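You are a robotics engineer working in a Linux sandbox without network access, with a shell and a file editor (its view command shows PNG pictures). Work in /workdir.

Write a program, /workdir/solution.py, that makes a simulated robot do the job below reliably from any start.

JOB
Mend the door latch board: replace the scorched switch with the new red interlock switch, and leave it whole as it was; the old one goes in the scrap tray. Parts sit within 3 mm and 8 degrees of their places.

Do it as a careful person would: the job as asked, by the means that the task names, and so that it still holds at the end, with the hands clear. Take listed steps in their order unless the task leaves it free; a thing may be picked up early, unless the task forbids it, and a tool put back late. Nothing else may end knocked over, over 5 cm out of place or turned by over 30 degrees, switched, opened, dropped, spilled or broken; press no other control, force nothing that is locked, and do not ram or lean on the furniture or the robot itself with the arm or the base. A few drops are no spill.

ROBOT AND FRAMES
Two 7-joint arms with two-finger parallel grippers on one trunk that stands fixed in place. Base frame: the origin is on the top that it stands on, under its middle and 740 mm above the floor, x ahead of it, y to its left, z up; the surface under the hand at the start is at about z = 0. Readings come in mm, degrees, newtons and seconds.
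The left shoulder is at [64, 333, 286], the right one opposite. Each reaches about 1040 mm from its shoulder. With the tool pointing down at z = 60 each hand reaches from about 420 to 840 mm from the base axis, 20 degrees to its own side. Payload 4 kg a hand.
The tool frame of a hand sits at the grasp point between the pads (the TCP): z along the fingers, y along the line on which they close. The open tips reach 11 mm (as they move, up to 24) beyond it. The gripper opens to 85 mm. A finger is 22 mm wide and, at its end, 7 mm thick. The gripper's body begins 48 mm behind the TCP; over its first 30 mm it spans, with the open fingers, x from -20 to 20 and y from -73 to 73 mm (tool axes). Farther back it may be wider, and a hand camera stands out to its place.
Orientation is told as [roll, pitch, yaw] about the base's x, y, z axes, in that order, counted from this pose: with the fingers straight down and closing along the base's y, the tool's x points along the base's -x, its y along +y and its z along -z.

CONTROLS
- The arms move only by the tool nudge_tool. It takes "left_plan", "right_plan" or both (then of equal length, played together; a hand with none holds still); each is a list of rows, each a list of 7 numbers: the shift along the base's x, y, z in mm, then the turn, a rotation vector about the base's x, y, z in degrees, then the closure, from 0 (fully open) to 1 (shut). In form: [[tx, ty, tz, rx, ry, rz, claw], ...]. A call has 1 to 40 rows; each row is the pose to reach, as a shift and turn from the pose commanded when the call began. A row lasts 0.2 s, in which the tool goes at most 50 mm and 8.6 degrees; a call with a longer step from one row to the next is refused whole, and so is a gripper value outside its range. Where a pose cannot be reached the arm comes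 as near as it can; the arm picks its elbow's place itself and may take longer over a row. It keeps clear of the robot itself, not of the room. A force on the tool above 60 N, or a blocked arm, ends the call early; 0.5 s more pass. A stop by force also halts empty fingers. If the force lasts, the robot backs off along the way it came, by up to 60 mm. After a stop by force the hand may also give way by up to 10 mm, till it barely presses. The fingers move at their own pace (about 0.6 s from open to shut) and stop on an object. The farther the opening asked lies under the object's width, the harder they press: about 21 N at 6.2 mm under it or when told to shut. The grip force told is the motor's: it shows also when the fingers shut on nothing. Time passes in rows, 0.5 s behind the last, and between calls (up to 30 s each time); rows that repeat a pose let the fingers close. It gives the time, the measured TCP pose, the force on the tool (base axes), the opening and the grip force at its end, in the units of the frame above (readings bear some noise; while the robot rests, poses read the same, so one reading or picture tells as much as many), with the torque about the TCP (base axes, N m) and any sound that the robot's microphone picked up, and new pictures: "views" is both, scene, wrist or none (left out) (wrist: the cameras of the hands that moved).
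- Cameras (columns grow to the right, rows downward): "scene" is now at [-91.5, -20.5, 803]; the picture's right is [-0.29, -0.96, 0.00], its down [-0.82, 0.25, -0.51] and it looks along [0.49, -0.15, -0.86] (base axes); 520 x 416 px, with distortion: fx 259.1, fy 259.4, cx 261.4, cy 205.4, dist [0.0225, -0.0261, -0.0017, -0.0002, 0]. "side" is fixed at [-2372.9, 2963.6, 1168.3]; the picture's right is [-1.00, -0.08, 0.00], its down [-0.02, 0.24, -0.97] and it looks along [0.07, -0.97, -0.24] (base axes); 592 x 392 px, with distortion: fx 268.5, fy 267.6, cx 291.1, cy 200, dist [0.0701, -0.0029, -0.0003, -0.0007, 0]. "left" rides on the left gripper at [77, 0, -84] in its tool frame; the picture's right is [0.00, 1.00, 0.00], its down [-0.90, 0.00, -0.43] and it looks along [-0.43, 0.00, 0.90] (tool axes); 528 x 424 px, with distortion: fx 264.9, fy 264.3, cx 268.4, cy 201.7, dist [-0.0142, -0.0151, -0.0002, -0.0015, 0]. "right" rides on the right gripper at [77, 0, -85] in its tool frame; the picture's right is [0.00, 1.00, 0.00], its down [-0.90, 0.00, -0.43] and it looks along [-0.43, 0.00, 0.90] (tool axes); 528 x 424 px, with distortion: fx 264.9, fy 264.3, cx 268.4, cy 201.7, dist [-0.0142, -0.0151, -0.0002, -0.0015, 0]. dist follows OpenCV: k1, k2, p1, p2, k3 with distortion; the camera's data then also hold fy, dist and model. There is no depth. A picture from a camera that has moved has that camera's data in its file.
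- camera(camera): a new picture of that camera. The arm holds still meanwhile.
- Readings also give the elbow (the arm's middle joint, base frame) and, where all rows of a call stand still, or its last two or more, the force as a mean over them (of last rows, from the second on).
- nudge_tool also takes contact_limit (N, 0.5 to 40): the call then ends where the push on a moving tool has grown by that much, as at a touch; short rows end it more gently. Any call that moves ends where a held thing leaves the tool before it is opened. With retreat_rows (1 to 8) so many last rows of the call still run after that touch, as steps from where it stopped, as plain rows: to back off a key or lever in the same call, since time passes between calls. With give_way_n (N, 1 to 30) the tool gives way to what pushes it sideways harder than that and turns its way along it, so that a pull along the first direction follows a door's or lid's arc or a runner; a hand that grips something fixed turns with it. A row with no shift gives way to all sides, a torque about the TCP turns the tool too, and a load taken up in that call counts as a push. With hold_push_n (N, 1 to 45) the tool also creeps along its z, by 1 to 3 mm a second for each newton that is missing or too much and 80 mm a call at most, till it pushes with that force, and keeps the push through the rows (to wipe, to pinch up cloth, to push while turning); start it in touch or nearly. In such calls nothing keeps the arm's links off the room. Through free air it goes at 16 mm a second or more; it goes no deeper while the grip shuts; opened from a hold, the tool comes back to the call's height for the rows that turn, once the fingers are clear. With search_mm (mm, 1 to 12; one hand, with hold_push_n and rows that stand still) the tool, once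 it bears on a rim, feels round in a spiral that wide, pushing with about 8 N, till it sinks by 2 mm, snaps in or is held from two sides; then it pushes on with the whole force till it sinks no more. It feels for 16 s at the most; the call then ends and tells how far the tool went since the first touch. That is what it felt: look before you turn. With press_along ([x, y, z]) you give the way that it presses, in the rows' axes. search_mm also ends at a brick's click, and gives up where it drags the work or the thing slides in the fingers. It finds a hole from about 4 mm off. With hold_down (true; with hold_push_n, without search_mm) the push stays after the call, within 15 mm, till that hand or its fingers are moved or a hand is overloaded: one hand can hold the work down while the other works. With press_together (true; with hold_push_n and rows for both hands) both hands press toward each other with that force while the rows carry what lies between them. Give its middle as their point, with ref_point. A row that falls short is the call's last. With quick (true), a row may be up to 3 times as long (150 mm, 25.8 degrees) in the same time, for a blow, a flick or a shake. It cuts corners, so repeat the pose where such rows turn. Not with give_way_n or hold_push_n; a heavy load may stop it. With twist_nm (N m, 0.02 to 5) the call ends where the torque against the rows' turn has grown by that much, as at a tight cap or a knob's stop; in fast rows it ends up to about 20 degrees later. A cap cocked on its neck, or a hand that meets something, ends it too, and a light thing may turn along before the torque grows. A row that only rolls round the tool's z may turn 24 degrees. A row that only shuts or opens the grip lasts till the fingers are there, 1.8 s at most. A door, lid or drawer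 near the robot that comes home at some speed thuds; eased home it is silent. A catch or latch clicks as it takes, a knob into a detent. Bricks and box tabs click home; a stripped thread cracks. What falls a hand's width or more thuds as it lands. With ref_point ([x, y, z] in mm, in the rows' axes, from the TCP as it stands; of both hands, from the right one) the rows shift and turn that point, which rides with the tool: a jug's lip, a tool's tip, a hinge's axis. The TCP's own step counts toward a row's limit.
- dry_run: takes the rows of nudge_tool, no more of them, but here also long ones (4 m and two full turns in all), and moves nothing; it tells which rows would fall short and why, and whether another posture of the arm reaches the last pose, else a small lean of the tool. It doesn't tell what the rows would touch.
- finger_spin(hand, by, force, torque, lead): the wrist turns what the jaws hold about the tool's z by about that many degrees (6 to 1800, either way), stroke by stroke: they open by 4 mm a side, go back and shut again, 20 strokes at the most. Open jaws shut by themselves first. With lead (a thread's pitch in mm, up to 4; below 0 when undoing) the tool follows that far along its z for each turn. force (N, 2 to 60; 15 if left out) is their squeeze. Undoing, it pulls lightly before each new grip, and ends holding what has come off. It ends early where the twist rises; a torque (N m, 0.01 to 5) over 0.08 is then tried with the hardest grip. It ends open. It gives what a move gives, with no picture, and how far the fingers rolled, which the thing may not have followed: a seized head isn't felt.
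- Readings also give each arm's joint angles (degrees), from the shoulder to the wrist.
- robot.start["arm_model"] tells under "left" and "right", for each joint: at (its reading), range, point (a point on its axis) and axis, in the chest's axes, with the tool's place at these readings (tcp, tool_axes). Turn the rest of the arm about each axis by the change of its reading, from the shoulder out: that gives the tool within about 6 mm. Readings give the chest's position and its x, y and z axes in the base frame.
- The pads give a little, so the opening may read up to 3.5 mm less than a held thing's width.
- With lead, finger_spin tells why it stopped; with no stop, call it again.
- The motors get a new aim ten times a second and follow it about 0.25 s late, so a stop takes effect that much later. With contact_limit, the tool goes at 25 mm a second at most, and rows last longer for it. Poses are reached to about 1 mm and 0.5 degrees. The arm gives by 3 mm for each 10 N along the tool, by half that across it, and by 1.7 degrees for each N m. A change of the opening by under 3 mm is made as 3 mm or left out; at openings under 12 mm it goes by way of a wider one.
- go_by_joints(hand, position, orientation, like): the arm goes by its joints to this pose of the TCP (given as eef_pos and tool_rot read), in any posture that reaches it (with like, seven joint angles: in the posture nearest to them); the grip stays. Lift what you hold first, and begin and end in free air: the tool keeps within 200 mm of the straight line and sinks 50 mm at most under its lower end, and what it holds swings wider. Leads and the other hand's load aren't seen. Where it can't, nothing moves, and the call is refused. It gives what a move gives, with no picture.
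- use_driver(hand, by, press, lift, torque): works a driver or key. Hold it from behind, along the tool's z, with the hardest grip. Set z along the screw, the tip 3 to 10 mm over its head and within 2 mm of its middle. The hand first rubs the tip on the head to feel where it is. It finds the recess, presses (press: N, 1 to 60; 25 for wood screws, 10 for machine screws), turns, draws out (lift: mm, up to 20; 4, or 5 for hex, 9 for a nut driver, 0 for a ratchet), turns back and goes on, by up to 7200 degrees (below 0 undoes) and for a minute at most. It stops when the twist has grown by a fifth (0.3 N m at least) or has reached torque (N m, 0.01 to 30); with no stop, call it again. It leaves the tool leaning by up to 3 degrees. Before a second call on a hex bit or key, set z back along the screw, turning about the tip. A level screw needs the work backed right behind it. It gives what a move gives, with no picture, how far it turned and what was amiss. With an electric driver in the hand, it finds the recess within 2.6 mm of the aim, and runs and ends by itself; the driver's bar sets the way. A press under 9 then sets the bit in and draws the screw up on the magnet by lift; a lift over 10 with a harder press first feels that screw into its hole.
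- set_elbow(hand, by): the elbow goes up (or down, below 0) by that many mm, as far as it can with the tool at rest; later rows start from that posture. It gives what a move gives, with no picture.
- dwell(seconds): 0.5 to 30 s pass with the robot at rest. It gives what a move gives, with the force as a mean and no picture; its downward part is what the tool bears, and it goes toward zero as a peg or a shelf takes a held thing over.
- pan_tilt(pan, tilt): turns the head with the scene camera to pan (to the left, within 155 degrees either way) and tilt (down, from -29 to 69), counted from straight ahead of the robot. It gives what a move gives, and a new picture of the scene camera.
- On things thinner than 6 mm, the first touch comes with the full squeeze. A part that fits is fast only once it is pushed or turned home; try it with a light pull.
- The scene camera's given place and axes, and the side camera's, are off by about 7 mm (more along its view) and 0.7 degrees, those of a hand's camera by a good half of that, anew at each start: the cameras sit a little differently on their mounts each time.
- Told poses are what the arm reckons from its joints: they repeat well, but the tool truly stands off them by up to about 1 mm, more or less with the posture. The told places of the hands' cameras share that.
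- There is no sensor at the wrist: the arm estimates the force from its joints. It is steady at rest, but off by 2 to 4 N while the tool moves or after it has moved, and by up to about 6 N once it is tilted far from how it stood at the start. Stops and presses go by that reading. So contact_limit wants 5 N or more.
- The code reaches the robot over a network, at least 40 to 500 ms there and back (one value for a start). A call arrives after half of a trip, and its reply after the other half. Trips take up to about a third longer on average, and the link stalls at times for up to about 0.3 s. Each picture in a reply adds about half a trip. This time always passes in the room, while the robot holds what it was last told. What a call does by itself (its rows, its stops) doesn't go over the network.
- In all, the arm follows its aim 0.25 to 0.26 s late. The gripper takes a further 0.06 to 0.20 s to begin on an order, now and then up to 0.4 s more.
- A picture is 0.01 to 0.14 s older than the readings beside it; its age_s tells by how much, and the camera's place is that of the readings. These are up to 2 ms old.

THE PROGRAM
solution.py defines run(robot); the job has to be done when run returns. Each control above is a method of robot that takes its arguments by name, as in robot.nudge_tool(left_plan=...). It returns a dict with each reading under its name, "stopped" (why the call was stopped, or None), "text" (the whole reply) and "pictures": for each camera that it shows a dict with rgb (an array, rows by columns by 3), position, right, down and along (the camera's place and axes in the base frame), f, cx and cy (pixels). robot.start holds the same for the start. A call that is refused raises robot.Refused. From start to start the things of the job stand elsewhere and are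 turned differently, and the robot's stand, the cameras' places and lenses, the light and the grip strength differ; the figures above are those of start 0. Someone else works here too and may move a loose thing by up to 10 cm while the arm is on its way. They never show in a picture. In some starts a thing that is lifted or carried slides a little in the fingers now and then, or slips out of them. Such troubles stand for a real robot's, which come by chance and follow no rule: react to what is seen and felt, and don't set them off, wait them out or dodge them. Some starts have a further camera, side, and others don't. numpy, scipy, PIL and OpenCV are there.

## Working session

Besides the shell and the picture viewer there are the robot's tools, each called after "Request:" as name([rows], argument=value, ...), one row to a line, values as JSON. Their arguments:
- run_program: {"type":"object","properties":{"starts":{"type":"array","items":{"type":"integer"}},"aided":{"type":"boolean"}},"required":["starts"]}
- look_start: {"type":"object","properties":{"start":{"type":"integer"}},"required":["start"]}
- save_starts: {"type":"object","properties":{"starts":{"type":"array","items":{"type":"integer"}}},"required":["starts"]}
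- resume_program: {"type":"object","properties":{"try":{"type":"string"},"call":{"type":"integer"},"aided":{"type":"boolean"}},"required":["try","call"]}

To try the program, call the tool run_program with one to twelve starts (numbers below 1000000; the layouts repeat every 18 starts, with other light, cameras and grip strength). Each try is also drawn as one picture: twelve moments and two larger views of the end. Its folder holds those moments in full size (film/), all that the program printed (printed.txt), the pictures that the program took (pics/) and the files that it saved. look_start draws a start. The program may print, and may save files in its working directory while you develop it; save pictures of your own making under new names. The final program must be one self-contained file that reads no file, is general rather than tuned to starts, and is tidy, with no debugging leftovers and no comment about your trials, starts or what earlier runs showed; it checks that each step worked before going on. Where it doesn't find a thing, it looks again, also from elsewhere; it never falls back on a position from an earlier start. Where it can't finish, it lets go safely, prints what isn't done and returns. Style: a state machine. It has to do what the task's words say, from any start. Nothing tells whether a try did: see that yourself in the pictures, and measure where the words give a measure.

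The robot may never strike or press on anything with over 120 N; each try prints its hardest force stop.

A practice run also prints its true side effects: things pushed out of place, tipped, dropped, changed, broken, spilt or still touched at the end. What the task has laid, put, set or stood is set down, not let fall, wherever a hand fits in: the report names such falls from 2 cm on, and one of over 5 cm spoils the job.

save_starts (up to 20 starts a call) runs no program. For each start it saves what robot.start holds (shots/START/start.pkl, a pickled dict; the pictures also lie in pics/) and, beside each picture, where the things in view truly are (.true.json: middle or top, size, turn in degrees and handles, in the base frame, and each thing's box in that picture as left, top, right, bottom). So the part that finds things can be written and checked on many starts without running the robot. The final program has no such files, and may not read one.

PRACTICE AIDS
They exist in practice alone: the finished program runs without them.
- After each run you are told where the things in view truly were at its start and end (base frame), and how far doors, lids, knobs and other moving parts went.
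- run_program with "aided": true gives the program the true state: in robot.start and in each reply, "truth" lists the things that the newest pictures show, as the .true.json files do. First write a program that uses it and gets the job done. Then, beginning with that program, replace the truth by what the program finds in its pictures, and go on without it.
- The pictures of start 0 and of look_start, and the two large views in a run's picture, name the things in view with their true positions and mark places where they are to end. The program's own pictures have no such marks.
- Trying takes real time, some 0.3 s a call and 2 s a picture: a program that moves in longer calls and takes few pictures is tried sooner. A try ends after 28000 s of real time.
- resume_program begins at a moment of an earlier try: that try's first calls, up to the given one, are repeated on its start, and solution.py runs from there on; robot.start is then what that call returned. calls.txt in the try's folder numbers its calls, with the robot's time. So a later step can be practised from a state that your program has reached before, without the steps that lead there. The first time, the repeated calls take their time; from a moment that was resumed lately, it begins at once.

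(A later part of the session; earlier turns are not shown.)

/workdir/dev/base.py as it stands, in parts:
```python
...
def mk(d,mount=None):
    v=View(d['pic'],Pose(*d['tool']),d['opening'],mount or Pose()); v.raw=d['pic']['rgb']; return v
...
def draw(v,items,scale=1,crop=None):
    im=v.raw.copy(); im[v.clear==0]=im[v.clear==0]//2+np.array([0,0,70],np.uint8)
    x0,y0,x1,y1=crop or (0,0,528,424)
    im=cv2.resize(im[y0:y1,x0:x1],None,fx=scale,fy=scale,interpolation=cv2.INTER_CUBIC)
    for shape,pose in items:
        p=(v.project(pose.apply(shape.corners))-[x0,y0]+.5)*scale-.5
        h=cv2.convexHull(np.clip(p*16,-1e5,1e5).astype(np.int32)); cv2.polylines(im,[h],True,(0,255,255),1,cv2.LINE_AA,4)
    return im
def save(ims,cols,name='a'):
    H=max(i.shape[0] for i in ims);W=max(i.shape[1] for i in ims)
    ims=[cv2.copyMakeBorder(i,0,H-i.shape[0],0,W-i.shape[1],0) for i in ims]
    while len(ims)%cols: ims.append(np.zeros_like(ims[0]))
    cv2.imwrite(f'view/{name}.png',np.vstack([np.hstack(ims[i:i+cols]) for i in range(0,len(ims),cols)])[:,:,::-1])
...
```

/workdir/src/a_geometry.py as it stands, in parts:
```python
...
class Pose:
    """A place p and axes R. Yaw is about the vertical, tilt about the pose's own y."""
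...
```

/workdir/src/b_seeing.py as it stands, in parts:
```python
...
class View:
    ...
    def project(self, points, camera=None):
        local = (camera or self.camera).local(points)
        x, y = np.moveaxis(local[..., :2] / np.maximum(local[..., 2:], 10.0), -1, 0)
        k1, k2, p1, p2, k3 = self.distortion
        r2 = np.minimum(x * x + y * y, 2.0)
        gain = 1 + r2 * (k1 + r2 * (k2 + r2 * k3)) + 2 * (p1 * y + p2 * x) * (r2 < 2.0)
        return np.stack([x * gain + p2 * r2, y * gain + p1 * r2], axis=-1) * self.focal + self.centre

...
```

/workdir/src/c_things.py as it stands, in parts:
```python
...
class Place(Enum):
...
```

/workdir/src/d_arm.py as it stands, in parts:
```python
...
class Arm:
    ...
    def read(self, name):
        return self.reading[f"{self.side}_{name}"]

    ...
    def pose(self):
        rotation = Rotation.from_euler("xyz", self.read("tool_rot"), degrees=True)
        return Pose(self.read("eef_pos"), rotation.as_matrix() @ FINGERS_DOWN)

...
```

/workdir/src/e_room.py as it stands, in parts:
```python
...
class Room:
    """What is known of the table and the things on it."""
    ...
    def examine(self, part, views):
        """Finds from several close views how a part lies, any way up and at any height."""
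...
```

```bash
cd /workdir && cat src/e_*.py dev/debug.py dev/scn_gallery.py
```

```text
# ------------------------------------------------------------------------------- room

FOUND = 0.45            # the least score of a colour pattern
MATCHED = 0.5           # the least support of an outline
SEARCH_RADIUS = 140.0   # how far from its last place a thing is sought at first
MAT_STEP, MAT_RADIUS = 5.0, 800.0
FINGER_ROOM = 38.0      # free mat kept round a part that is laid down


class Room:
    """What is known of the table and the things on it."""

    def __init__(self):
        self.leaflet = Thing("leaflet", LEAFLET, [(0, 100, 420, 200, 265)])
        self.board = Thing("latch board", BOARD, BOARD_BOXES)
        self.tray = Thing("scrap tray", TRAY, TRAY_BOXES)
        self.caps = [Cap(-68.0), Cap(68.0)]
        self.bar = Bar()
        self.old = Switch("scorched switch", Place.BOARD)
        self.new = Switch("red interlock switch", Place.LOOSE)
        self.kept = [*self.caps, self.bar, self.new]
        self.parts = [*self.kept, self.old]
        self.mat_points = grid_points((0.0, 0.0), MAT_RADIUS, MAT_STEP, 0.0)
        self.mat = np.zeros(self.mat_points.shape[:2], bool)        # where bare mat was seen

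    def lost(self):
        return [thing for thing in (self.leaflet, self.board, self.tray, *self.parts) if thing.lost]

    def doubtful(self):
        return [part for part in self.parts if part.doubtful]

    def astray(self):
        """The loose parts that cannot be fitted from the way they lie."""
        return [part for part in self.kept if part.place is Place.LOOSE
                and not (part.upright and part.pose.p[2] <= TRAY_FLOOR)]

    def low_things(self, but=None):
        parts = [part for part in self.parts if part.place is not Place.HAND and part is not but]
        return [thing for thing in (self.board, self.tray, *parts) if thing.pose is not None]

    def gap(self, points, but=None):
        """How far each point is from the table and the low things on it."""
        return np.min([points[..., 2]] + [thing.gap(points) for thing in self.low_things(but)], axis=0)

    def leaflet_gap(self, balls):
        """How far these balls keep from the leaflet, the one tall thing on the table."""
        if self.leaflet.pose is None:
            return np.inf
        x, y, z = self.leaflet.pose.local(balls[:, :3]).T
        foot, ridge, back = LEAFLET.corners[:3, 1:]
        front_gap = (z * ridge[0] - y * ridge[1]) / np.linalg.norm(ridge - foot)
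        back_gap = (z * (back - ridge)[0] + (y - back[0]) * ridge[1]) / np.linalg.norm(ridge - back)
        across = np.maximum.reduce([front_gap, back_gap, z - ridge[1], np.zeros_like(z)])
        along = np.maximum(np.abs(x) - self.leaflet.halves[0, 0], 0.0)
        return (np.hypot(across, along) - balls[:, 3]).min() - 6.0

    # the mat

    def map_mat(self, views):
        for view in views:
            self.mat |= view.votes("green", view.project(self.mat_points)) > 0.9

    def on_map(self, values, points):
        return sample(values.astype(np.float32), (points[..., :2] + MAT_RADIUS) / MAT_STEP)

    def on_table(self, points):
        seen = np.argwhere(self.mat)[:, ::-1].astype(np.int32)
        table = cv2.fillConvexPoly(np.zeros(self.mat.shape, np.uint8), cv2.convexHull(seen), 1)
        return self.on_map(table, points) > 0.5

    def free_room(self, points):
        """How far the bare mat reaches round each point."""
        room = cv2.distanceTransform(self.mat.astype(np.uint8), cv2.DIST_L2, 5) * MAT_STEP
        return np.min([self.on_map(room, points)]
                      + [thing.gap(points) for thing in self.low_things()], axis=0)

    def rule_out(self, point):
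        self.mat &= flat_distance(self.mat_points, point) > 20.0

    def free_spots(self, part, near):
        """Poses in which a part can be laid on the mat, each with a cost."""
        centres = grid_points(near, 360.0, 20.0, 0.0).reshape(-1, 3)
        radius = min(part.halves.max(), 20.0)
        spots = []
        for yaw in range(0, 360, 30):
            axis = np.linspace(-1, 1, 5)[:, None] * heading(yaw) * (part.halves.max() - radius)
            room = self.free_room(centres[:, None] + axis).min(axis=1) - radius
            axes = turn(yaw * UP)
            spots += [(flat_distance(centre, near) / 150.0, Pose(centre, axes))
                      for centre in centres[room > FINGER_ROOM]]
        return spots

    # finding things

    def apart_from_others(self, view, thing):
        """The view without the leaflet's drawings and whatever looks like this thing."""
        solids = [self.leaflet.pose.apply(LEAFLET.corners)]
        solids += [other.solid() for other in self.low_things(thing)
                   if other.shape is thing.shape and other is not thing and not other.lost]
        if thing.pose is None and not self.board.lost:
            solids.append(self.board.solid(40.0))
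        if thing is self.bar:
            solids += [self.board.pose.apply(rim) for rim in BOARD_RIMS]
        return view.without(solids)

    def search(self, thing, views, centre, radius, floor=0.0):
        """Looks for a thing's colour pattern, and notes its rough pose if it is there."""
        if thing is self.leaflet:
            matches = [spot(views, LEAFLET, centre, radius)]
        elif self.leaflet.lost:
            return
        else:
            matches = [spot([self.apart_from_others(view, thing)], thing.shape, centre, radius,
                            floor, self.on_table) for view in views]
        score, pose = max(matches, key=first)
        if score > FOUND:
            self.note(thing, pose, views)

    def note(self, thing, pose, views):
        """Takes an upright pose over, the right way round as far as the views tell."""
        if thing.pose and thing is not self.leaflet and abs(wrap(pose.yaw - thing.pose.yaw)) > 90:
            pose = pose.turned(180.0)
        if thing.shape.end_mark:
            colour, points = thing.shape.end_mark
            this, other = (max(view.share(colour, way.apply(points)) for view in views)
                           for way in (pose, pose.turned(180.0)))
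            if other > this + 0.08:
                pose = pose.turned(180.0)
        thing.pose, thing.lost = pose, False
        for part in self.parts:
            if thing is self.board and part.place is Place.BOARD:
                part.pose = pose @ part.seat

    def measure(self, thing, view):
        """Measures a thing that ought to be in view; it may have been moved a little way."""
        upright = thing not in self.parts or thing.upright
        spread = (5, 5, 0, 0, 0, 0 if thing.shape is CAP and upright else 4)
        fit = fit_outline([view], thing.shape, thing.pose, spread)
        if fit.support < MATCHED and upright:
            self.search(thing, [view], thing.pose.p, SEARCH_RADIUS, thing.pose.p[2])
            fit = fit_outline([view], thing.shape, thing.pose, spread)
        if fit.support < MATCHED:
            thing.lose()
            raise Trouble(f"the {thing.name} is not where it was")
        if upright:
            self.note(thing, fit.pose, [view])
        else:
            thing.pose = fit.pose

    def examine(self, part, views):
        """Finds from several close views how a part lies, any way up and at any height."""
        apart = [self.apart_from_others(view, part) for view in views]
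        rough = max((spot(apart, part.shape, part.centre, 60.0, floor) for floor in (0, 12, 24, 36)),
                    key=first)[1]
        centre = rough.p + part.shape.pattern_height * UP
        yaws = rough.yaw + np.array((0,) if part is self.bar else (0, 45, 90, 135))
        starts = [part.posed(centre, turn(yaw * UP) @ rest) for rest in part.rests for yaw in yaws]
        fit = max((fit_outline(views, part.shape, start, (6, 6, 8, 8, 8, 20), reaches=(12, 7, 4, 2, 2))
                   for start in starts), key=lambda fit: fit.support)
        if fit.support < 0.4:
            part.lose()
            raise Trouble(f"the {part.name} cannot be made out")
        part.pose, part.doubtful = self.right_side_up(part, fit.pose, views), False
        self.settle(part)

    def right_side_up(self, part, pose, views):
        """Of the four poses with this silhouette, the one whose marks are seen."""
        def likelihood(way):
            seen = [view.share(colour, way.apply(points)) for view in views
                    for colour, points, facing in part.marks
                    if view.faces(way.apply(points).mean(axis=0), way.R @ facing)]
            return sum(seen) + 0.05 * way.R[2, 2] + 0.01 * np.trace(way.R.T @ part.pose.R)

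        half_turns = [np.eye(3), *turn(180.0 * np.eye(3))]
        return max((part.posed(pose.apply(part.middle), pose.R @ half) for half in half_turns),
                   key=likelihood)

    def settle(self, part):
        """Tells from a part's pose whether it is on its seat, in the tray or flat on a floor."""
        seat = self.board.pose @ part.seat
        if part.distance_from(seat) < 3.0 and part.turns_to_upright(part.pose.R) == 0:
            part.pose, part.place = seat, Place.BOARD
            return
        in_tray = self.tray.is_under(part.centre) and part.centre[2] < 20.0
        part.place = Place.TRAY if in_tray and part is self.old else Place.LOOSE
        levelling = Rotation.align_vectors([UP], [part.upmost_axis()])[0].as_matrix()
        level = part.posed(part.centre, levelling @ part.pose.R)
        level = level.shifted((TRAY_FLOOR * in_tray - level.apply(part.shape.corners)[:, 2].min()) * UP)
        if part.distance_from(level) < 3.5:
            part.pose = level


# ======================= development instrumentation (not part of the final file)
import pickle as _pk, time as _tm, re as _re
np.set_printoptions(precision=2, suppress=True, linewidth=220)
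_LOG = open("log.txt", "w")
_N = [0]
def _log(*a):
    print(*a, file=_LOG, flush=True)
def _ps(p):
    return None if p is None else f"{p.p.round(2)} y{wrap(p.yaw):.1f} t{p.tilt:.1f}"
def _wrap(cls, name, before=None, after=None):
    f = getattr(cls, name)
    def g(s, *a, **k):
        if before: before(s, *a, **k)
        r = f(s, *a, **k)
        if after: after(s, r, *a, **k)
        return r
    setattr(cls, name, g)
def _look(self):
    reply = self.robot.camera(camera=self.side); picture = reply["pictures"][self.side]
    _N[0] += 1
    _TRUTH[0] = reply.get("truth")
    J = _JOB[0]
    _pk.dump(dict(pic=picture, tool=(self.pose.p, self.pose.R), opening=self.opening, mount=(self.mount.p, self.mount.R),
                  hold=(self.load.name, self.hold.p, self.hold.R) if self.load else None, truth=reply.get("truth"),
                  things={t.name + str(i): (t.pose.p, t.pose.R) for i, t in enumerate([J.room.leaflet, J.room.board, J.room.tray, *J.room.parts]) if t.pose}), open(f"v{_N[0]:03d}.pkl", "wb"))
    _log(f"  look v{_N[0]:03d} {self.side} {_ps(self.pose)}")
    return View(picture, self.pose, self.opening, self.mount)
Arm.look = _look
_JOB = [None]
_wrap(Job, "run", before=lambda s: _JOB.__setitem__(0, s))
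for _n in "prepare search examine set_right press_cap remove_cap remove_bar scrap_old fit_switch fit_bar fit_cap inspect recover give_up withdraw".split():
    _wrap(Job, _n, before=lambda s, _n=_n: _log(f"== {_n} t={s.arm.reading['time']} cpu={_tm.process_time():.0f}"))
_QUIET = [False]; _TRUTH = [None]
def _ex_after(s, r, part, views):
    _QUIET[0] = False
    t = [x for x in _TRUTH[0] or [] if x["name"] == part.name]
    t = min(t, key=lambda x: np.linalg.norm(part.centre - x["centre"])) if t else None
    _log(f"    EXAM v{_N[0]:03d} {part.name} c={part.centre.round(1)} up={part.pose.R[2]} {part.place.name} sup={_BEST[0]:.2f} " + (f"truth c={t['centre']} tilt={t['tilt']} err={np.linalg.norm(part.centre - t['centre']):.1f}" if t else ""))
def _ex_before(s, part, views):
    _QUIET[0] = True; _BEST[0] = 0
    _pk.dump(dict(name=part.name, index=s.parts.index(part), n=_N[0], count=len(views), places=[p.place.name for p in s.parts], truth=_TRUTH[0]), open(f"ex{_N[0]:03d}.pkl", "wb"))
_BEST = [0]
_wrap(Room, "examine", _ex_before, _ex_after)
_fo = fit_outline
def fit_outline(views, shape, pose, spread, *a, **k):
    f = _fo(views, shape, pose, spread, *a, **k)
    _BEST[0] = max(_BEST[0], f.support)
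    name = [n for n in "BOARD TRAY SWITCH BAR CAP".split() if globals()[n] is shape]
    if _QUIET[0]: return f
    _log(f"    fit {name[0]} {_ps(f.pose)} d={(f.pose.p - pose.p).round(2)} dy={wrap(f.pose.yaw - pose.yaw):.2f} sup={f.support:.2f}" + (f" mount {f.mount.p} {turn_vector(f.mount.R)}" if len(views) > 1 else ""))
    return f
_sp = spot
def spot(views, shape, *a, **k):
    r = _sp(views, shape, *a, **k)
    if not _QUIET[0]: _log(f"    spot {[n for n in 'LEAFLET BOARD TRAY SWITCH BAR CAP'.split() if globals()[n] is shape]} {r[0]:.2f} {_ps(r[1])}")
    return r
_ti = Trouble.__init__
Trouble.__init__ = lambda s, m: (_log("!! " + m + (f" (best {_BEST[0]:.2f} v{_N[0]:03d})" if _QUIET[0] else "")), _QUIET.__setitem__(0, False), _ti(s, m))[2]
class _Robot:
    def __init__(s, r): s.r, s.start, s.Refused, s.n = r, r.start, r.Refused, 0
    def __getattr__(s, name):
        def call(**k):
            s.n += 1
            try: r = getattr(s.r, name)(**k)
            except s.Refused as e:
                _log(f"  #{s.n} {name} REFUSED {e}"); raise
            if name != "camera":
                side = k.get("hand") or ("left" if "left_plan" in k else "right")
                o = {a: b for a, b in k.items() if a in ("contact_limit", "search_mm", "hold_push_n")}
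                heard = _re.findall(r"heard[^\n]*", r["text"])
                rows = k.get(side + "_plan", [[0] * 7])
                _log(f"  #{s.n} {name[:5]} {side[0]} n={len(rows)} d={np.round(rows[-1][:3], 1)} {o or ''} -> {np.array(r[side + '_eef_pos'])} {np.array(r[side + '_tool_rot'])} F={np.array(r[side + '_contact_force'])} o={r[side + '_opening']} {r['stopped'] or ''} {heard or ''}")
            return r
        return call
_run = run
def run(robot):
    _run(_Robot(robot))


# ---- practice scenario: drop parts over free mat again and again, and examine them
def _drop(J, rng, where=None, tilt=None):
    arm = J.arm
    for _ in range(30):
        p = where() if where else cheapest(J.whim(J.room.free_spots(arm.load, arm.pose.p)), lambda t: rng.uniform(0, .5) + max(0, 75 - J.room.free_room(t.p[None])[0]) / 10)[1].p
        pose = Pose.of_tool([p[0], p[1], 100.0], arm.pose.yaw + rng.uniform(-40, 40), rng.uniform(0, 55) if tilt is None else tilt)
        if arm.posture(pose)[0] < 3: break
    arm.travel(pose)
    _log("   DROP", arm.load.name, _ps(pose))
    part = arm.load; arm.load = None
    kick = rng.uniform(-9, 9)
    arm.claw = 1 - (arm.opening + 8) / FULL_OPENING
    arm.run_rows([arm.aim @ Pose([0, kick * k, 0]) for k in (0, 0, 1, 2, 3, 3)])
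    arm.load = part; arm.claw = 1.0
    arm.run_rows([arm.aim] * 4)
def _gallery(J):
    _JOB[0] = J; rng = np.random.default_rng(int(abs(J.arm.pose.p[0]) * 1000)); room = J.room
    J.prepare()
    while room.lost(): J.search()
    for part, n in ((room.new, 4), (room.caps[0], 4)):
        for i in range(n):
            try:
                J.pick(part, room.free_spots(part, part.centre)); _drop(J, rng)
            except Trouble as e: pass
            J.recover()
            for _ in range(3):
                try:
                    while room.lost(): J.search()
                    while room.doubtful(): J.examine()
                    break
                except Trouble: J.recover()
            else: return
Job.run = _gallery
```

```bash
cd /workdir && cat src/f_*.py
```

```text
# -------------------------------------------------------------------------------- job

HOVER = 100.0           # TCP height for carrying and for a close look
LOAD_HEIGHT = 68.0      # a carried part clears the board with its lowest corner this high
TOUCH = 7.0             # N
CAP_PUSH = 32.0         # N
MOST_TROUBLES = 10      # on end, with no part brought to its place in between
MOST_STEPS = 150


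class State(Enum):
    PREPARE = auto()
    SEARCH = auto()
    EXAMINE = auto()
    SET_RIGHT = auto()
    REMOVE_CAP = auto()
    REMOVE_BAR = auto()
    SCRAP_OLD = auto()
    FIT_SWITCH = auto()
    FIT_BAR = auto()
    FIT_CAP = auto()
    PRESS_CAP = auto()
    INSPECT = auto()
    RECOVER = auto()
    GIVE_UP = auto()
    WITHDRAW = auto()
    END = auto()


HEADWAY = (State.REMOVE_CAP, State.REMOVE_BAR, State.SCRAP_OLD,
           State.FIT_SWITCH, State.FIT_BAR, State.FIT_CAP)


def cheapest(options, *extra_costs):
    """Of (cost, option) pairs the one that costs least once its extra costs are counted in."""
    best = (np.inf, None)
    for cost, option in sorted(options, key=first):
        if cost >= best[0]:
            break
        for extra_cost in extra_costs:
            if cost < best[0]:
                cost += extra_cost(option)
        if cost < best[0]:
            best = (cost, option)
    return best


class Job:
    """The state machine: each state does one step and checks it; what is known names the next."""

    def __init__(self, robot):
        self.robot = robot
        self.room = Room()
        self.arms = [Arm(robot, side, self.room) for side in ("left", "right")]
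        self.arm = min(self.arms, key=lambda arm: abs(arm.pose.p[1]))
        self.stations = [0.65 * (self.arms[0].pose.p + self.arms[1].pose.p) / 2.0]
        self.steps = 0
        self.troubles = 0
        self.inspected = False

    def run(self):
        steps = {
            State.PREPARE: self.prepare, State.SEARCH: self.search,
            State.EXAMINE: self.examine, State.SET_RIGHT: self.set_right,
            State.REMOVE_CAP: self.remove_cap, State.REMOVE_BAR: self.remove_bar,
            State.SCRAP_OLD: self.scrap_old, State.FIT_SWITCH: self.fit_switch,
            State.FIT_BAR: self.fit_bar, State.FIT_CAP: self.fit_cap,
            State.PRESS_CAP: self.press_cap, State.INSPECT: self.inspect,
            State.RECOVER: self.recover, State.GIVE_UP: self.give_up, State.WITHDRAW: self.withdraw}
        state = State.PREPARE
        while state is not State.END:
            self.steps += 1
            try:
                steps[state]()
                state = self.after_success(state)
            except (Trouble, self.robot.Refused) as trouble:
                print(f"{state.name}: {trouble}")
                self.troubles += 1
                state = self.after_trouble(state)
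        undone = self.undone()
        print("Not done: " + "; ".join(undone) if undone else "The latch board is mended.")

    def after_success(self, state):
        room = self.room
        if state in (State.GIVE_UP, State.WITHDRAW):
            return State.WITHDRAW if state is State.GIVE_UP else State.END
        if state in HEADWAY:
            self.troubles = 0
        if self.steps > MOST_STEPS:
            return State.GIVE_UP
        if room.lost():
            return State.SEARCH
        if room.doubtful():
            return State.EXAMINE
        if room.astray():
            return State.SET_RIGHT
        if room.new.place is not Place.BOARD:
            if any(cap.place is Place.BOARD for cap in room.caps):
                return State.REMOVE_CAP
            if room.bar.place is Place.BOARD:
                return State.REMOVE_BAR
        if room.old.place is not Place.TRAY:
            return State.SCRAP_OLD
        if room.new.place is not Place.BOARD:
            return State.FIT_SWITCH
        if room.bar.place is not Place.BOARD:
            return State.FIT_BAR
        if any(cap.place is Place.BOARD and not cap.fast for cap in room.caps):
            return State.PRESS_CAP
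        if any(cap.place is not Place.BOARD for cap in room.caps):
            return State.FIT_CAP
        return State.WITHDRAW if self.inspected else State.INSPECT

    def after_trouble(self, state):
        if state in (State.GIVE_UP, State.WITHDRAW):
            return self.after_success(state)
        return State.RECOVER if self.troubles < MOST_TROUBLES else State.GIVE_UP

    def undone(self):
        room = self.room
        undone = [f"the {part.name} is not on the board" for part in room.kept
                  if part.place is not Place.BOARD]
        undone += [f"a {cap.name} is not pushed home" for cap in room.caps
                   if cap.place is Place.BOARD and not cap.fast]
        if room.old.place is not Place.TRAY:
            undone.append(f"the {room.old.name} is not in the scrap tray")
        return undone or ([] if self.inspected else ["the last inspection"])

    # states

    def prepare(self):
        for arm in self.arms:
            arm.rise_to(HIGH)
        self.engage(self.arm)
        self.survey(self.stations[0])

    def search(self):
        thing = self.room.lost()[0]
        if thing.pose is not None:
            for view in self.views_of(thing.pose.p, 230.0):
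                self.room.search(thing, [view], thing.pose.p, 1.5 * SEARCH_RADIUS)
                if not thing.lost:
                    return
        self.survey(self.next_station())
        if thing.lost:
            raise Trouble(f"the {thing.name} is not to be seen")

    def examine(self):
        part = self.room.doubtful()[0]
        self.engage(self.arm_for(part.centre))
        self.calibrate()
        self.arm.set_opening(FULL_OPENING)
        views = list(self.views_of(part.centre, HOVER, ahead=-30.0))
        if len(views) < 2:
            raise Trouble(f"no camera can be brought near the {part.name}")
        self.room.examine(part, views)

    def set_right(self):
        """Brings a fallen part onto the mat, or a quarter turn nearer to upright."""
        part = self.room.astray()[0]
        wrong_side_up = part.turns_to_upright(part.pose.R) > 0
        turn_over = (wrong_side_up and part is not self.room.bar
                     and not self.room.board.is_under(part.centre))
        spots = self.room.free_spots(part, part.centre)
        self.take(part, spots, turn_over)
        self.put_on_mat(spots, topple=wrong_side_up and part is self.room.bar)

    def remove_cap(self):
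        cap = next(cap for cap in self.room.caps if cap.place is Place.BOARD)
        cap.fast = False
        self.lay_aside(cap)

    def remove_bar(self):
        self.lay_aside(self.room.bar)

    def scrap_old(self):
        tray, old = self.room.tray, self.room.old
        spots = [(0.0, Pose.of_thing(TRAY_FLOOR * UP, yaw)) for yaw in range(0, 360, 30)]
        self.take(old, on(tray, spots))
        spot_in_tray = self.carry_to(tray, spots)[0]
        self.set_down(tray.pose @ spot_in_tray)
        self.let_go(Place.TRAY)
        self.check_scrapped([self.look_from_above()])

    def fit_switch(self):
        self.fit(self.room.new)

    def fit_bar(self):
        self.fit(self.room.bar)

    def fit_cap(self):
        self.fit(next(cap for cap in self.room.caps if cap.place is not Place.BOARD))

    def press_cap(self):
        """Presses a cap that has not snapped on with the tips of the shut fingers."""
        cap = next(cap for cap in self.room.caps if cap.place is Place.BOARD and not cap.fast)
        hold = self.hover_over(cap, [(0.0, cap.pose)])
        arm = self.arm
        arm.set_opening(0.0)
        top = cap.corners[:, 2].max()
        axes = (cap.pose @ hold.taking).R
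        lowest_edge = [PAD_HALF_WIDTH * -np.sign(np.round(axes[2, 0], 1)), 0.0, TIP_REACH]
        tool = Pose(cap.pose.at_height(top).p - axes @ lowest_edge, axes)
        arm.straight(tool.shifted(12.0 * UP), 3.0, contact_limit=TOUCH)
        touch = arm.straight(tool.shifted(-6.0 * UP), 1.0, contact_limit=TOUCH)
        if not touch["stopped"] or arm.pose.p[2] > tool.p[2] + 4.0:
            cap.lose()
            raise Trouble(f"the {cap.name} does not stand as high as it should")
        snapped, pushed = self.push_home(16.0)
        cap.fast = snapped or pushed
        self.check_seated(cap, self.look_from_above())
        if not cap.fast:
            raise Trouble(f"the {cap.name} was not pushed hard enough")

    def inspect(self):
        """A last look at the scrap tray and at the caps, which hold bar and switch down."""
        room = self.room
        self.check_scrapped(self.views_of(room.tray.pose.p, 180.0))
        self.engage(self.arm_for(room.board.pose.p))
        self.calibrate()
        views = list(self.views_of(room.board.pose.p, 130.0, ahead=35.0, count=2))
        if not views:
            raise Trouble("no camera can be brought over the board")
        for cap in room.caps:
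            self.check_seated(cap, *views)
        self.inspected = True

    def recover(self):
        """Gets the hand empty and clear, so that any step can follow."""
        arm = self.arm
        if arm.folded:
            return
        if not arm.load:
            arm.set_opening(max(arm.opening + 4.0, 20.0))
        arm.rise_to(HOVER, 10.0)
        if arm.load:
            self.put_on_mat(self.room.free_spots(arm.load, arm.pose.p))

    def give_up(self):
        arm = self.arm
        if arm.load:
            arm.straight(arm.aim.at_height(10.0), 3.0, contact_limit=TOUCH)
            self.let_go(Place.LOOSE)

    def withdraw(self):
        if not self.arm.folded:
            self.arm.rise_to(HOVER + 50.0)

    # looking

    def engage(self, arm):
        for other in self.arms:
            if other is not arm:
                other.fold()
        self.arm = arm
        arm.unfold()

    def arm_for(self, point):
        """The working arm, unless the other one is clearly better placed to look at a point."""
        return min(self.arms, key=lambda arm: abs(flat_distance(point, arm.linkage.shoulder) - 430.0)
                   + 150.0 * (arm is not self.arm))

    def views_of(self, point, z, ahead=0.0, count=4):
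        """Yields pictures of a point from several sides."""
        self.engage(self.arm_for(point))
        for pose in self.arm.viewpoints(point, z, ahead, count):
            self.arm.travel(pose)
            yield self.arm.look()

    def look_from_above(self):
        self.arm.rise_to(HOVER, 10.0)
        return self.arm.look()

    def survey(self, station):
        views = list(self.views_of(station, HIGH))
        self.room.map_mat(views)
        for thing in self.room.lost() if self.room.mat.any() and views else []:
            self.room.search(thing, views, station, 500.0)

    def next_station(self):
        """A place over bare mat, within reach and well off those looked from so far."""
        points = self.room.mat_points[::8, ::8].reshape(-1, 3)
        points = points[(self.room.free_room(points) > 70.0) & (np.linalg.norm(points, axis=1) < 520.0)]
        if not len(points):
            return self.stations[0]
        apart = np.min([flat_distance(points, station) for station in self.stations], axis=0)
        self.stations.append(points[np.abs(apart - 260.0).argmin()])
        return self.stations[-1]

    def calibrate(self):
        """Finds, once, the camera's true place on the hand from views of the white plate."""
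        arm, board = self.arm, self.room.board
        if arm.calibrated:
            return
        views = []
        for pose in arm.viewpoints(board.pose.p, 130.0, 35.0, 4, sway=25.0):
            arm.travel(pose)
            views.append(arm.look())
        if len(views) < 2:
            raise Trouble(f"the {arm.side} camera cannot be brought over the board")
        self.room.search(board, views, board.pose.p, SEARCH_RADIUS)
        fit = fit_outline(views, BOARD, board.pose, (10, 10, 0, 0, 0, 5),
                          mount_spread=(4, 4, 7, 0.4, 0.4, 0.4), reaches=(20, 12, 6, 3, 2, 2))
        if fit.support < MATCHED:
            board.lose()
            raise Trouble("the views of the latch board do not agree")
        for view in views:
            view.camera = view.camera @ fit.mount
        self.room.note(board, fit.pose, views)
        arm.mount, arm.calibrated = fit.mount, True

    def past_load(self, view):
        return view.without([(view.tool @ self.arm.hold).apply(self.arm.load.shape.corners)])

    def measure_hold(self, view):
        """Measures how the part sits between the fingers."""
        arm, part = self.arm, self.arm.load
        long = part is self.room.bar
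        fit = fit_outline([view], part.shape, view.tool @ arm.hold, (4, 1, 0, 0, 3 * long, 1 * long),
                          axes=turn(view.tool.yaw * UP))
        if fit.support < 0.3:
            raise Trouble(f"the {part.name} sits badly in the fingers")
        arm.hold = view.tool.inverse() @ fit.pose

    def check_seated(self, part, *views):
        for view in views:
            self.room.measure(self.room.board, view)
            spread = (2, 2, 0, 0, 0, 0 if part.shape is CAP else 2)
            fit = fit_outline([view], part.shape, part.pose, spread, reaches=(4, 2, 2))
            if fit.support > MATCHED and part.distance_from(fit.pose) < 2.5:
                return
        part.lose()
        raise Trouble(f"the {part.name} is not seen in its place")

    def check_scrapped(self, views):
        room = self.room
        for view in views:
            score, pose = spot([view], SWITCH, room.tray.pose.p, 60.0, TRAY_FLOOR, room.tray.is_under)
            if score > FOUND:
                room.old.pose = pose
                return
        room.old.lose()
        raise Trouble(f"the {room.old.name} is not seen in the tray")

    # planning

    def effort(self, arm, tool):
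        """How hard it is to work at a tool pose, and to see the board from there."""
        if np.any(self.room.gap(tool.apply(HAND_BALLS[:, :3])) < HAND_BALLS[:, 3] + 2.0):
            return np.inf
        effort = arm.posture(tool)[0]
        if effort < np.inf:
            effort = max(effort, arm.posture(tool.at_height(HOVER))[0])
        if self.room.board.is_under(tool.p):
            effort += self.room.board.gap(tool.apply(HAND_BALLS[-1, :3]) * [1, 1, 0]) / 60.0
        return effort

    def whim(self, options):
        """After troubles the costs are blurred, so that other ways get tried."""
        blur = np.random.default_rng(self.troubles).uniform(0.0, 0.5 * self.troubles, len(options))
        return [(cost + extra, option) for (cost, option), extra in zip(options, blur)]

    def best_target(self, arm, putting, targets, yaw):
        """The easiest of the targets for a hand that comes turned to `yaw`, with its cost."""
        return cheapest(targets, lambda target: abs(wrap(target.yaw + putting.yaw - yaw)) / 360.0,
                        lambda target: self.effort(arm, target @ putting))

    def best_grasp(self, part, targets, turn_over=False):
        """The easiest arm and hold for taking a part to one of the targets; None if none."""
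        def taking_cost(grasp):
            arm, hold = grasp
            tool = part.pose @ hold.taking
            return abs(wrap(tool.yaw - arm.pose.yaw)) / 360.0 + self.effort(arm, tool)

        def putting_cost(grasp):
            arm, hold = grasp
            return self.best_target(arm, hold.putting, targets, (part.pose @ hold.taking).yaw)[0]

        holds = part.holds(lambda points: self.room.gap(points, but=part), turn_over)
        grasps = [(cost + 2.0 * (arm is not self.arm), (arm, hold))
                  for arm in self.arms for cost, hold in holds]
        return cheapest(self.whim(grasps), taking_cost, putting_cost)[1]

    # handling

    def lay_aside(self, part):
        spots = self.room.free_spots(part, part.centre)
        self.take(part, spots)
        self.put_on_mat(spots)

    def take(self, part, targets, turn_over=False):
        """Takes a part up for one of the targets, or else lays it nearer to them."""
        if self.best_grasp(part, targets, turn_over):
            self.pick(part, targets, turn_over)
            return
        goal = min(targets, key=first)[1].p if targets else part.centre
        spots = self.whim(self.room.free_spots(part, goal))
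        self.pick(part, spots)
        self.put_on_mat(spots)
        raise Trouble(f"the {part.name} had to be laid elsewhere first")

    def hover_over(self, part, targets, turn_over=False):
        """Brings a hand over a part, measures where that is now, and gives the hold for it."""
        for _ in range(5):
            grasp = self.best_grasp(part, targets, turn_over)
            if not grasp:
                raise Trouble(f"no hand can reach the {part.name}")
            arm, hold = grasp
            self.engage(arm)
            if not arm.calibrated:
                self.calibrate()
                continue
            planned = part.pose @ hold.taking
            arm.travel(planned.at_height(HOVER))
            arm.set_opening(hold.width + FINGER_PLAY)
            self.room.measure(self.room.board if part.place is Place.BOARD else part, arm.look())
            if planned.is_near(part.pose @ hold.taking, 15.0, 10.0):
                return hold
        raise Trouble(f"the {part.name} does not stay put")

    def pick(self, part, targets, turn_over=False):
        hold = self.hover_over(part, targets, turn_over)
        arm, seated = self.arm, part.place is Place.BOARD
        arm.straight((part.pose @ hold.taking).shifted(20.0 * UP))
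        self.room.measure(self.room.board if seated else part, arm.look())
        tool = part.pose @ hold.taking
        if flat_distance(tool.p, arm.pose.p) > 5.0:
            raise Trouble(f"the {part.name} has been moved")
        arm.straight(tool, 3.0, contact_limit=TOUCH)
        if arm.pose.p[2] > tool.p[2] + 2.5:
            part.lose()
            raise Trouble(f"the fingers met something above the {part.name}")
        arm.set_opening(0.0)
        if abs(arm.opening - hold.width) > 2.5:
            part.lose()
            raise Trouble(f"the fingers did not get hold of the {part.name}")
        arm.load, arm.hold = part, arm.pose.inverse() @ tool @ hold.putting.inverse()
        part.place, part.doubtful = Place.HAND, turn_over or not part.upright
        arm.straight(arm.aim.shifted((6.0 + part.pin_length * seated) * UP), 2.0, contact_limit=35.0)
        arm.rise_to(max(HOVER, LOAD_HEIGHT + tool.p[2] - part.corners[:, 2].min()), 10.0)

    def carry_over(self, targets):
        """Carries the load over the easiest of the targets, and gives that."""
        arm, putting = self.arm, self.arm.hold.inverse()
        target = self.best_target(arm, putting, targets, arm.pose.yaw)[1]
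        if target is None:
            raise Trouble(f"the {arm.side} hand finds no place for the {arm.load.name}")
        arm.travel((target @ putting).at_height(HOVER))
        return target

    def carry_to(self, thing, targets):
        """Carries the load over one of these poses in a thing's frame; gives it, and the view."""
        for _ in range(4):
            before = thing.pose
            target = before.inverse() @ self.carry_over(on(thing, targets))
            view = self.arm.look()
            self.room.measure(thing, self.past_load(view))
            if thing.pose.is_near(before, 15.0, 10.0):
                return target, view
        raise Trouble(f"the {thing.name} does not stay put")

    def put_on_mat(self, spots, topple=False):
        arm, part = self.arm, self.arm.load
        target = self.carry_over(spots)
        length, width = part.halves[0, :2] + 18.0
        area = flat_grid(np.arange(-length, length, 2.0), np.arange(-width, width, 2.0), 0.0)
        if self.past_load(arm.look()).share("green", target.apply(area)) < 0.93:
            self.room.rule_out(target.p)
            raise Trouble(f"the place meant for the {part.name} is not free")
        self.set_down(target)
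        self.let_go(Place.LOOSE)
        if topple:
            self.push_over()
        view = self.look_from_above()
        if not part.doubtful:
            self.room.measure(part, view)

    def set_down(self, target):
        """Lowers the load till it rests on the target's floor."""
        arm, part = self.arm, self.arm.load
        tool = target @ arm.hold.inverse()
        arm.straight(tool.at_height(min(tool.p[2] + 30.0, arm.aim.p[2])), 10.0)
        touch = arm.straight(tool.shifted(-7.0 * UP), 2.0, contact_limit=TOUCH)
        rest = arm.pose @ arm.hold
        if not touch["stopped"] or rest.p[2] > target.p[2] + 12.0:
            self.room.rule_out(target.p)
            raise Trouble(f"the {part.name} found no footing")
        part.pose = Pose.of_thing(rest.p, rest.yaw).at_height(target.p[2])

    def let_go(self, place):
        arm = self.arm
        arm.load.place, arm.load = place, None
        arm.set_opening(arm.opening + FINGER_PLAY + 2.0)

    def push_over(self):
        """Tips the bar, which stands on edge between the open fingers, onto its face."""
        arm = self.arm
        droop = PAD_HALF_WIDTH * abs(arm.aim.R[2, 0])
        tips = arm.aim.apply([0.0, 0.0, TIP_REACH])[2] - droop
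        arm.straight(arm.aim.shifted((12.0 - tips) * UP))
        arm.straight(arm.aim @ Pose([0.0, arm.opening / 2.0 + 8.0, 0.0]), 2.0, contact_limit=TOUCH)

    def fit(self, part):
        """Puts a part on its pins or posts, if it can the way round that it was."""
        board = self.room.board
        seats = [(2.5 * bool(yaw), part.seat.turned(yaw)) for yaw in part.turns]
        self.take(part, on(board, seats))
        arm = self.arm
        seat, view = self.carry_to(board, seats)
        self.measure_hold(view)
        ready = (board.pose @ seat).shifted((part.pin_length + 4.0) * UP)
        arm.straight(ready @ arm.hold.inverse(), 3.0, contact_limit=TOUCH)
        view = arm.look()
        self.measure_hold(view)
        self.room.measure(board, self.past_load(view))

        tool = board.pose @ seat @ arm.hold.inverse()
        arm.straight(tool.at_height(arm.aim.p[2]))
        arm.straight(tool.shifted(-6.0 * UP), 1.0, contact_limit=TOUCH)
        if arm.pose.p[2] > tool.p[2] + 3.5:
            arm.feel_in()
        if arm.pose.p[2] > tool.p[2] + 3.5:
            raise Trouble(f"the {part.name} did not go on")
        if part in self.room.caps:
            part.fast = self.push_home(8.0)[0]
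        part.pose = board.pose @ part.seat
        self.let_go(Place.BOARD)
        self.check_seated(part, self.look_from_above())

    def push_home(self, depth):
        """Pushes straight down and eases off; tells if it snapped, and if the push got firm."""
        arm = self.arm
        start = arm.aim
        reply = arm.straight(start.shifted(-depth * UP), 0.5, contact_limit=CAP_PUSH)
        arm.straight(start.at_height(arm.pose.p[2]), contact_limit=40.0)
        return "snap" in reply["text"], bool(reply["stopped"])


def on(thing, targets):
    """Targets that are given in a thing's frame, in the base frame."""
    return [(cost, thing.pose @ pose) for cost, pose in targets]


def run(robot):
    Job(robot).run()
```

```bash
cd /workdir && for s in 8 11 17; do echo "=== $s"; grep -E "EXAM|DROP|!!|REFUSED" runs/018_start$s/log.txt | cut -c1-260; done; tail -8 runs/018_start11/log.txt | cut -c1-260; echo; tail -8 runs/018_start17/log.txt | cut -c1-260; cat dev/base.py dev/vv.py dev/sum.py dev/lg.sh dev/at.sh
```

```text
=== 8
!! the left hand cannot reach [180. 164. 100.]
   DROP red interlock switch [195.5 143.2 100. ] y-170.0 t4.3
!! the red interlock switch slipped out of the fingers
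    EXAM v019 red interlock switch c=[201.2 148.2   5.2] up=[-0. -0.  1.] LOOSE sup=0.82 truth c=[196.0, 148.0, 5.0] tilt=0 err=5.2
   DROP red interlock switch [194.4 145.8 100. ] y-178.1 t25.0
!! the red interlock switch slipped out of the fingers
    EXAM v030 red interlock switch c=[210.3 150.8   5.2] up=[-0.  0.  1.] LOOSE sup=0.83 truth c=[206.0, 152.0, 5.0] tilt=0 err=4.5
   DROP red interlock switch [186.4 149.4 100. ] y31.4 t13.3
!! the red interlock switch slipped out of the fingers
    EXAM v037 red interlock switch c=[186.4 152.4   5.2] up=[ 0. -0.  1.] LOOSE sup=0.77 truth c=[182.0, 152.0, 5.0] tilt=0 err=4.4
   DROP retainer cap [334.1 102.2 100. ] y95.2 t25.8
!! the retainer cap slipped out of the fingers
    EXAM v044 retainer cap c=[335.3  86.8   7.5] up=[0. 0. 1.] LOOSE sup=0.84 truth c=[335.0, 88.0, 8.0] tilt=0 err=1.3
   DROP retainer cap [336.4  85.8 100. ] y-41.9 t47.8
!! the retainer cap slipped out of the fingers
    EXAM v051 retainer cap c=[329.6  89.6   8.9] up=[-0.  1. -0.] LOOSE sup=0.83 truth c=[330.0, 91.0, 9.0] tilt=90 err=1.4
   DROP retainer cap [329.8  90.7 100. ] y108.8 t34.4
!! the retainer cap slipped out of the fingers
    EXAM v058 retainer cap c=[339.6  56.5   7.5] up=[-0. -0.  1.] LOOSE sup=0.87 truth c=[340.0, 58.0, 8.0] tilt=180 err=1.6
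   DROP retainer cap [340.3  55.9 100. ] y-13.8 t19.9
!! the retainer cap slipped out of the fingers
    EXAM v065 retainer cap c=[313.1  94.1   7.5] up=[-0.  0.  1.] LOOSE sup=0.83 truth c=[313.0, 95.0, 8.0] tilt=0 err=1.0
=== 11
   DROP red interlock switch [135.9 -77.  100. ] y17.8 t20.8
!! the red interlock switch slipped out of the fingers
    EXAM v015 red interlock switch c=[127.9 -80.3   5.2] up=[-0.  0.  1.] LOOSE sup=0.86 truth c=[124.0, -78.0, 5.0] tilt=0 err=4.6
  #57 go_by_joints REFUSED it found no way there; nothing moved
=== 17
  #34 go_by_joints REFUSED it found no way there; nothing moved
  look v017 left [121.3 -78.8  45.6] y169.8 t0.1
    fit SWITCH [126.96 -80.58   0.  ] y79.4 t0.0 d=[ 0.55 -0.14  0.  ] dy=-0.05 sup=0.77
  #52 nudge l n=7 d=[  0.6  -0.4 -19.8] {'contact_limit': 7.0} -> [121.5 -79.9  26.1] [ -0.1   0.1 169.2] F=[-0.3 -0.8  0.9] o=26.0  
  #53 nudge l n=4 d=[0. 0. 0.]  -> [121.5 -79.8  26. ] [ -0.1   0.1 169.2] F=[-0.4 -1.   1. ] o=16.1  
  #54 nudge l n=4 d=[0. 0. 6.] {'contact_limit': 35.0} -> [121.6 -79.6  32.8] [ -0.1   0.1 169.2] F=[-0.8 -0.4 -0.7] o=16.1  
  #55 nudge l n=7 d=[ 0.   0.  67.9]  -> [121.7 -80.  100.7] [ -0.1   0.1 169.2] F=[-1.5 -1.6 -0.8] o=16.1  
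  #56 nudge l n=11 d=[-0.1 -0.2 -0.2]  -> [121.6 -79.9 100.3] [   0.3   50.8 -173.4] F=[-1.  -0.1  0.5] o=16.1  
  #57 go_by_joints REFUSED it found no way there; nothing moved

  look v010 left [249.2 182.6  47.6] y167.3 t-12.2
    fit SWITCH [249.58 182.13   0.  ] y77.1 t-0.0 d=[ 0.35 -0.04  0.  ] dy=-0.19 sup=0.89
  #29 nudge l n=7 d=[  0.4  -0.2 -19.9] {'contact_limit': 7.0} -> [249.4 182.   28.1] [ -0.2 -12.2 167.3] F=[0.1 2.7 2.3] o=25.9  
  #30 nudge l n=4 d=[0. 0. 0.]  -> [249.4 182.1  28.1] [  0.3 -12.1 167.2] F=[0.1 2.8 2.4] o=16.1  
  #31 nudge l n=3 d=[0. 0. 6.] {'contact_limit': 35.0} -> [249.2 182.4  33.8] [  0.3 -12.  167.2] F=[-0.3  1.4 -0.5] o=16.1  
  #32 nudge l n=7 d=[ 0.  0. 66.]  -> [249.9 182.3 100.3] [  0.  -12.1 167.2] F=[0.  0.5 0.4] o=16.1  
  #33 nudge l n=10 d=[-99.8   0.1  -0.1]  -> [226.  177.6 100.1] [  0.2   2.5 172.7] F=[0.  0.  1.5] o=16.1  
  #34 go_by_joints REFUSED it found no way there; nothing moved
import sys; sys.path.insert(0,'dev')
from truth import *
import pickle,time,glob
for f in sorted(glob.glob('src/[a-z]_*.py')): exec(compile(open(f).read(),f,'exec'))
np.set_printoptions(precision=2,suppress=True,linewidth=200)
def mk(d,mount=None):
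    v=View(d['pic'],Pose(*d['tool']),d['opening'],mount or Pose()); v.raw=d['pic']['rgb']; return v
def old(f,mount=None):
    d=pickle.load(open(f,'rb')); r=d.get('r') or d.get('rd') or d
    return d,r
def draw(v,items,scale=1,crop=None):
    im=v.raw.copy(); im[v.clear==0]=im[v.clear==0]//2+np.array([0,0,70],np.uint8)
    x0,y0,x1,y1=crop or (0,0,528,424)
    im=cv2.resize(im[y0:y1,x0:x1],None,fx=scale,fy=scale,interpolation=cv2.INTER_CUBIC)
    for shape,pose in items:
        p=(v.project(pose.apply(shape.corners))-[x0,y0]+.5)*scale-.5
        h=cv2.convexHull(np.clip(p*16,-1e5,1e5).astype(np.int32)); cv2.polylines(im,[h],True,(0,255,255),1,cv2.LINE_AA,4)
    return im
def save(ims,cols,name='a'):
    H=max(i.shape[0] for i in ims);W=max(i.shape[1] for i in ims)
    ims=[cv2.copyMakeBorder(i,0,H-i.shape[0],0,W-i.shape[1],0) for i in ims]
    while len(ims)%cols: ims.append(np.zeros_like(ims[0]))
    cv2.imwrite(f'view/{name}.png',np.vstack([np.hstack(ims[i:i+cols]) for i in range(0,len(ims),cols)])[:,:,::-1])
def ov(f,mount=None,side='right'):
    d=pickle.load(open(f,'rb')); r=d['rep']
    tool=Pose(r[side+'_eef_pos'],Rotation.from_euler('xyz',r[side+'_tool_rot'],degrees=True).as_matrix()@FINGERS_DOWN)
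    v=View(d['pic'],tool,r[side+'_opening'],mount or Pose()); v.raw=d['pic']['rgb']; v.opening=r[side+'_opening']; v.name=f.split('/')[-1][:-4]; return v
import sys
exec(open('dev/base.py').read())
run=sys.argv[1]; scale=float(sys.argv[2]); cols=int(sys.argv[3]); ims=[]
for a in sys.argv[4:]:
    n,*c=a.split(':'); r=run
    if '/' in n: r,n=n.split('/')
    d=pickle.load(open(f'runs/{r}/v{int(n):03d}.pkl','rb')); im=d['pic']['rgb']
    if c: x0,y0,x1,y1=map(int,c[0].split(',')); im=im[y0:y1,x0:x1]
    im=cv2.resize(im,None,fx=scale,fy=scale,interpolation=cv2.INTER_CUBIC).copy(); cv2.putText(im,a.split(':')[0],(4,16),0,.5,(255,0,255),1); ims.append(im)
save(ims,cols)
import sys,glob,re
for d in sorted(glob.glob(f'runs/{sys.argv[1]}_start*'),key=lambda x:int(x.split('start')[1])):
    L=open(d+'/log.txt').read().split('\n'); st=''; out=[]
    for i,l in enumerate(L):
        if l.startswith('=='): st=l.split()[1]; 
        if l.startswith('!!') or 'REFUSED' in l: out.append(f'{st}@{i}:{l[3:90]}')
    n=lambda k:sum(k in l for l in L)
    print(d[5:],'snap',n('snap'),'joints',n('go_by'),'looks',n(' look '),'|',' ; '.join(out[:8]),f'(+{len(out)-8})' if len(out)>8 else '')
#!/bin/bash
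sed -n "$2,$3p" /workdir/runs/$1/log.txt | sed -E "s/stopped in row [0-9]+ \((left|right) hand\): the force on the tool changed by as much as was asked/TOUCH/; s/'contact_limit': /cl/; s/ +/ /g; s/\[ /[/g; s/nudge //" | cut -c1-${4:-190}
#!/bin/bash
# at.sh run pattern before after [nth]
n=$(grep -n "$2" /workdir/runs/$1/log.txt | sed -n "${5:-1}p" | cut -d: -f1); echo "--- $1"; /workdir/dev/lg.sh $1 $((n-$3)) $((n+$4)) 170
```

```bash
cd /workdir && cat > dev/ex.py <<'EOF'
# crops round the examined part: ex.py RUN N [N...]  (RUN/N also)
import sys
exec(open('dev/base.py').read())
def load_ex(run,n):
    e=pickle.load(open(f'runs/{run}/ex{n:03d}.pkl','rb'))
    ds=[pickle.load(open(f'runs/{run}/v{k:03d}.pkl','rb')) for k in range(n-e['count']+1,n+1)]
    vs=[mk(d,Pose(*d['mount'])) for d in ds]
    room=Room(); th=[room.leaflet,room.board,room.tray,*room.parts]
    for i,t in enumerate(th):
        k=t.name+str(i)
        if k in ds[-1]['things']: t.pose=Pose(*ds[-1]['things'][k]); t.lost=False
    for p,pl in zip(room.parts,e['places']): p.place=Place[pl]
    part=room.parts[e['index']]
    return room,part,vs,e
if __name__=='__main__':
    run=sys.argv[1]; ims=[]
    for a in sys.argv[2:]:
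        r,n=a.split('/') if '/' in a else (run,a)
        room,part,vs,e=load_ex(r,int(n))
        try: room.examine(part,vs)
        except Trouble as t: print(t)
        print(a,part.name,part.centre,part.pose.R[2],[ (x['centre'],x['tilt']) for x in e['truth'] or [] if x['name']==part.name])
        h=100 if part is room.bar else 36
        for v in (vs*4)[:4]:
            c=v.project(part.centre).astype(int); c=np.clip(c,h,[528-h,424-h])
            ims.append(draw(v,[],288/(2*h),(c[0]-h,c[1]-h,c[0]+h,c[1]+h)))
    save(ims,4)
EOF
python3 dev/ex.py 018_start8 19 44 51 58
```

```text
19 red interlock switch [201.17 148.21   5.15] [-0. -0.  1.] [([196.0, 148.0, 5.0], 0)]
44 retainer cap [335.28  86.82   7.5 ] [0. 0. 1.] [([335.0, 88.0, 8.0], 0), ([246.0, -89.0, 47.0], 0)]
51 retainer cap [329.6   89.61   8.92] [-0.  1. -0.] [([330.0, 91.0, 9.0], 90), ([246.0, -89.0, 47.0], 0)]
58 retainer cap [339.6   56.49   7.5 ] [-0. -0.  1.] [([340.0, 58.0, 8.0], 180), ([246.0, -89.0, 47.0], 0)]
```

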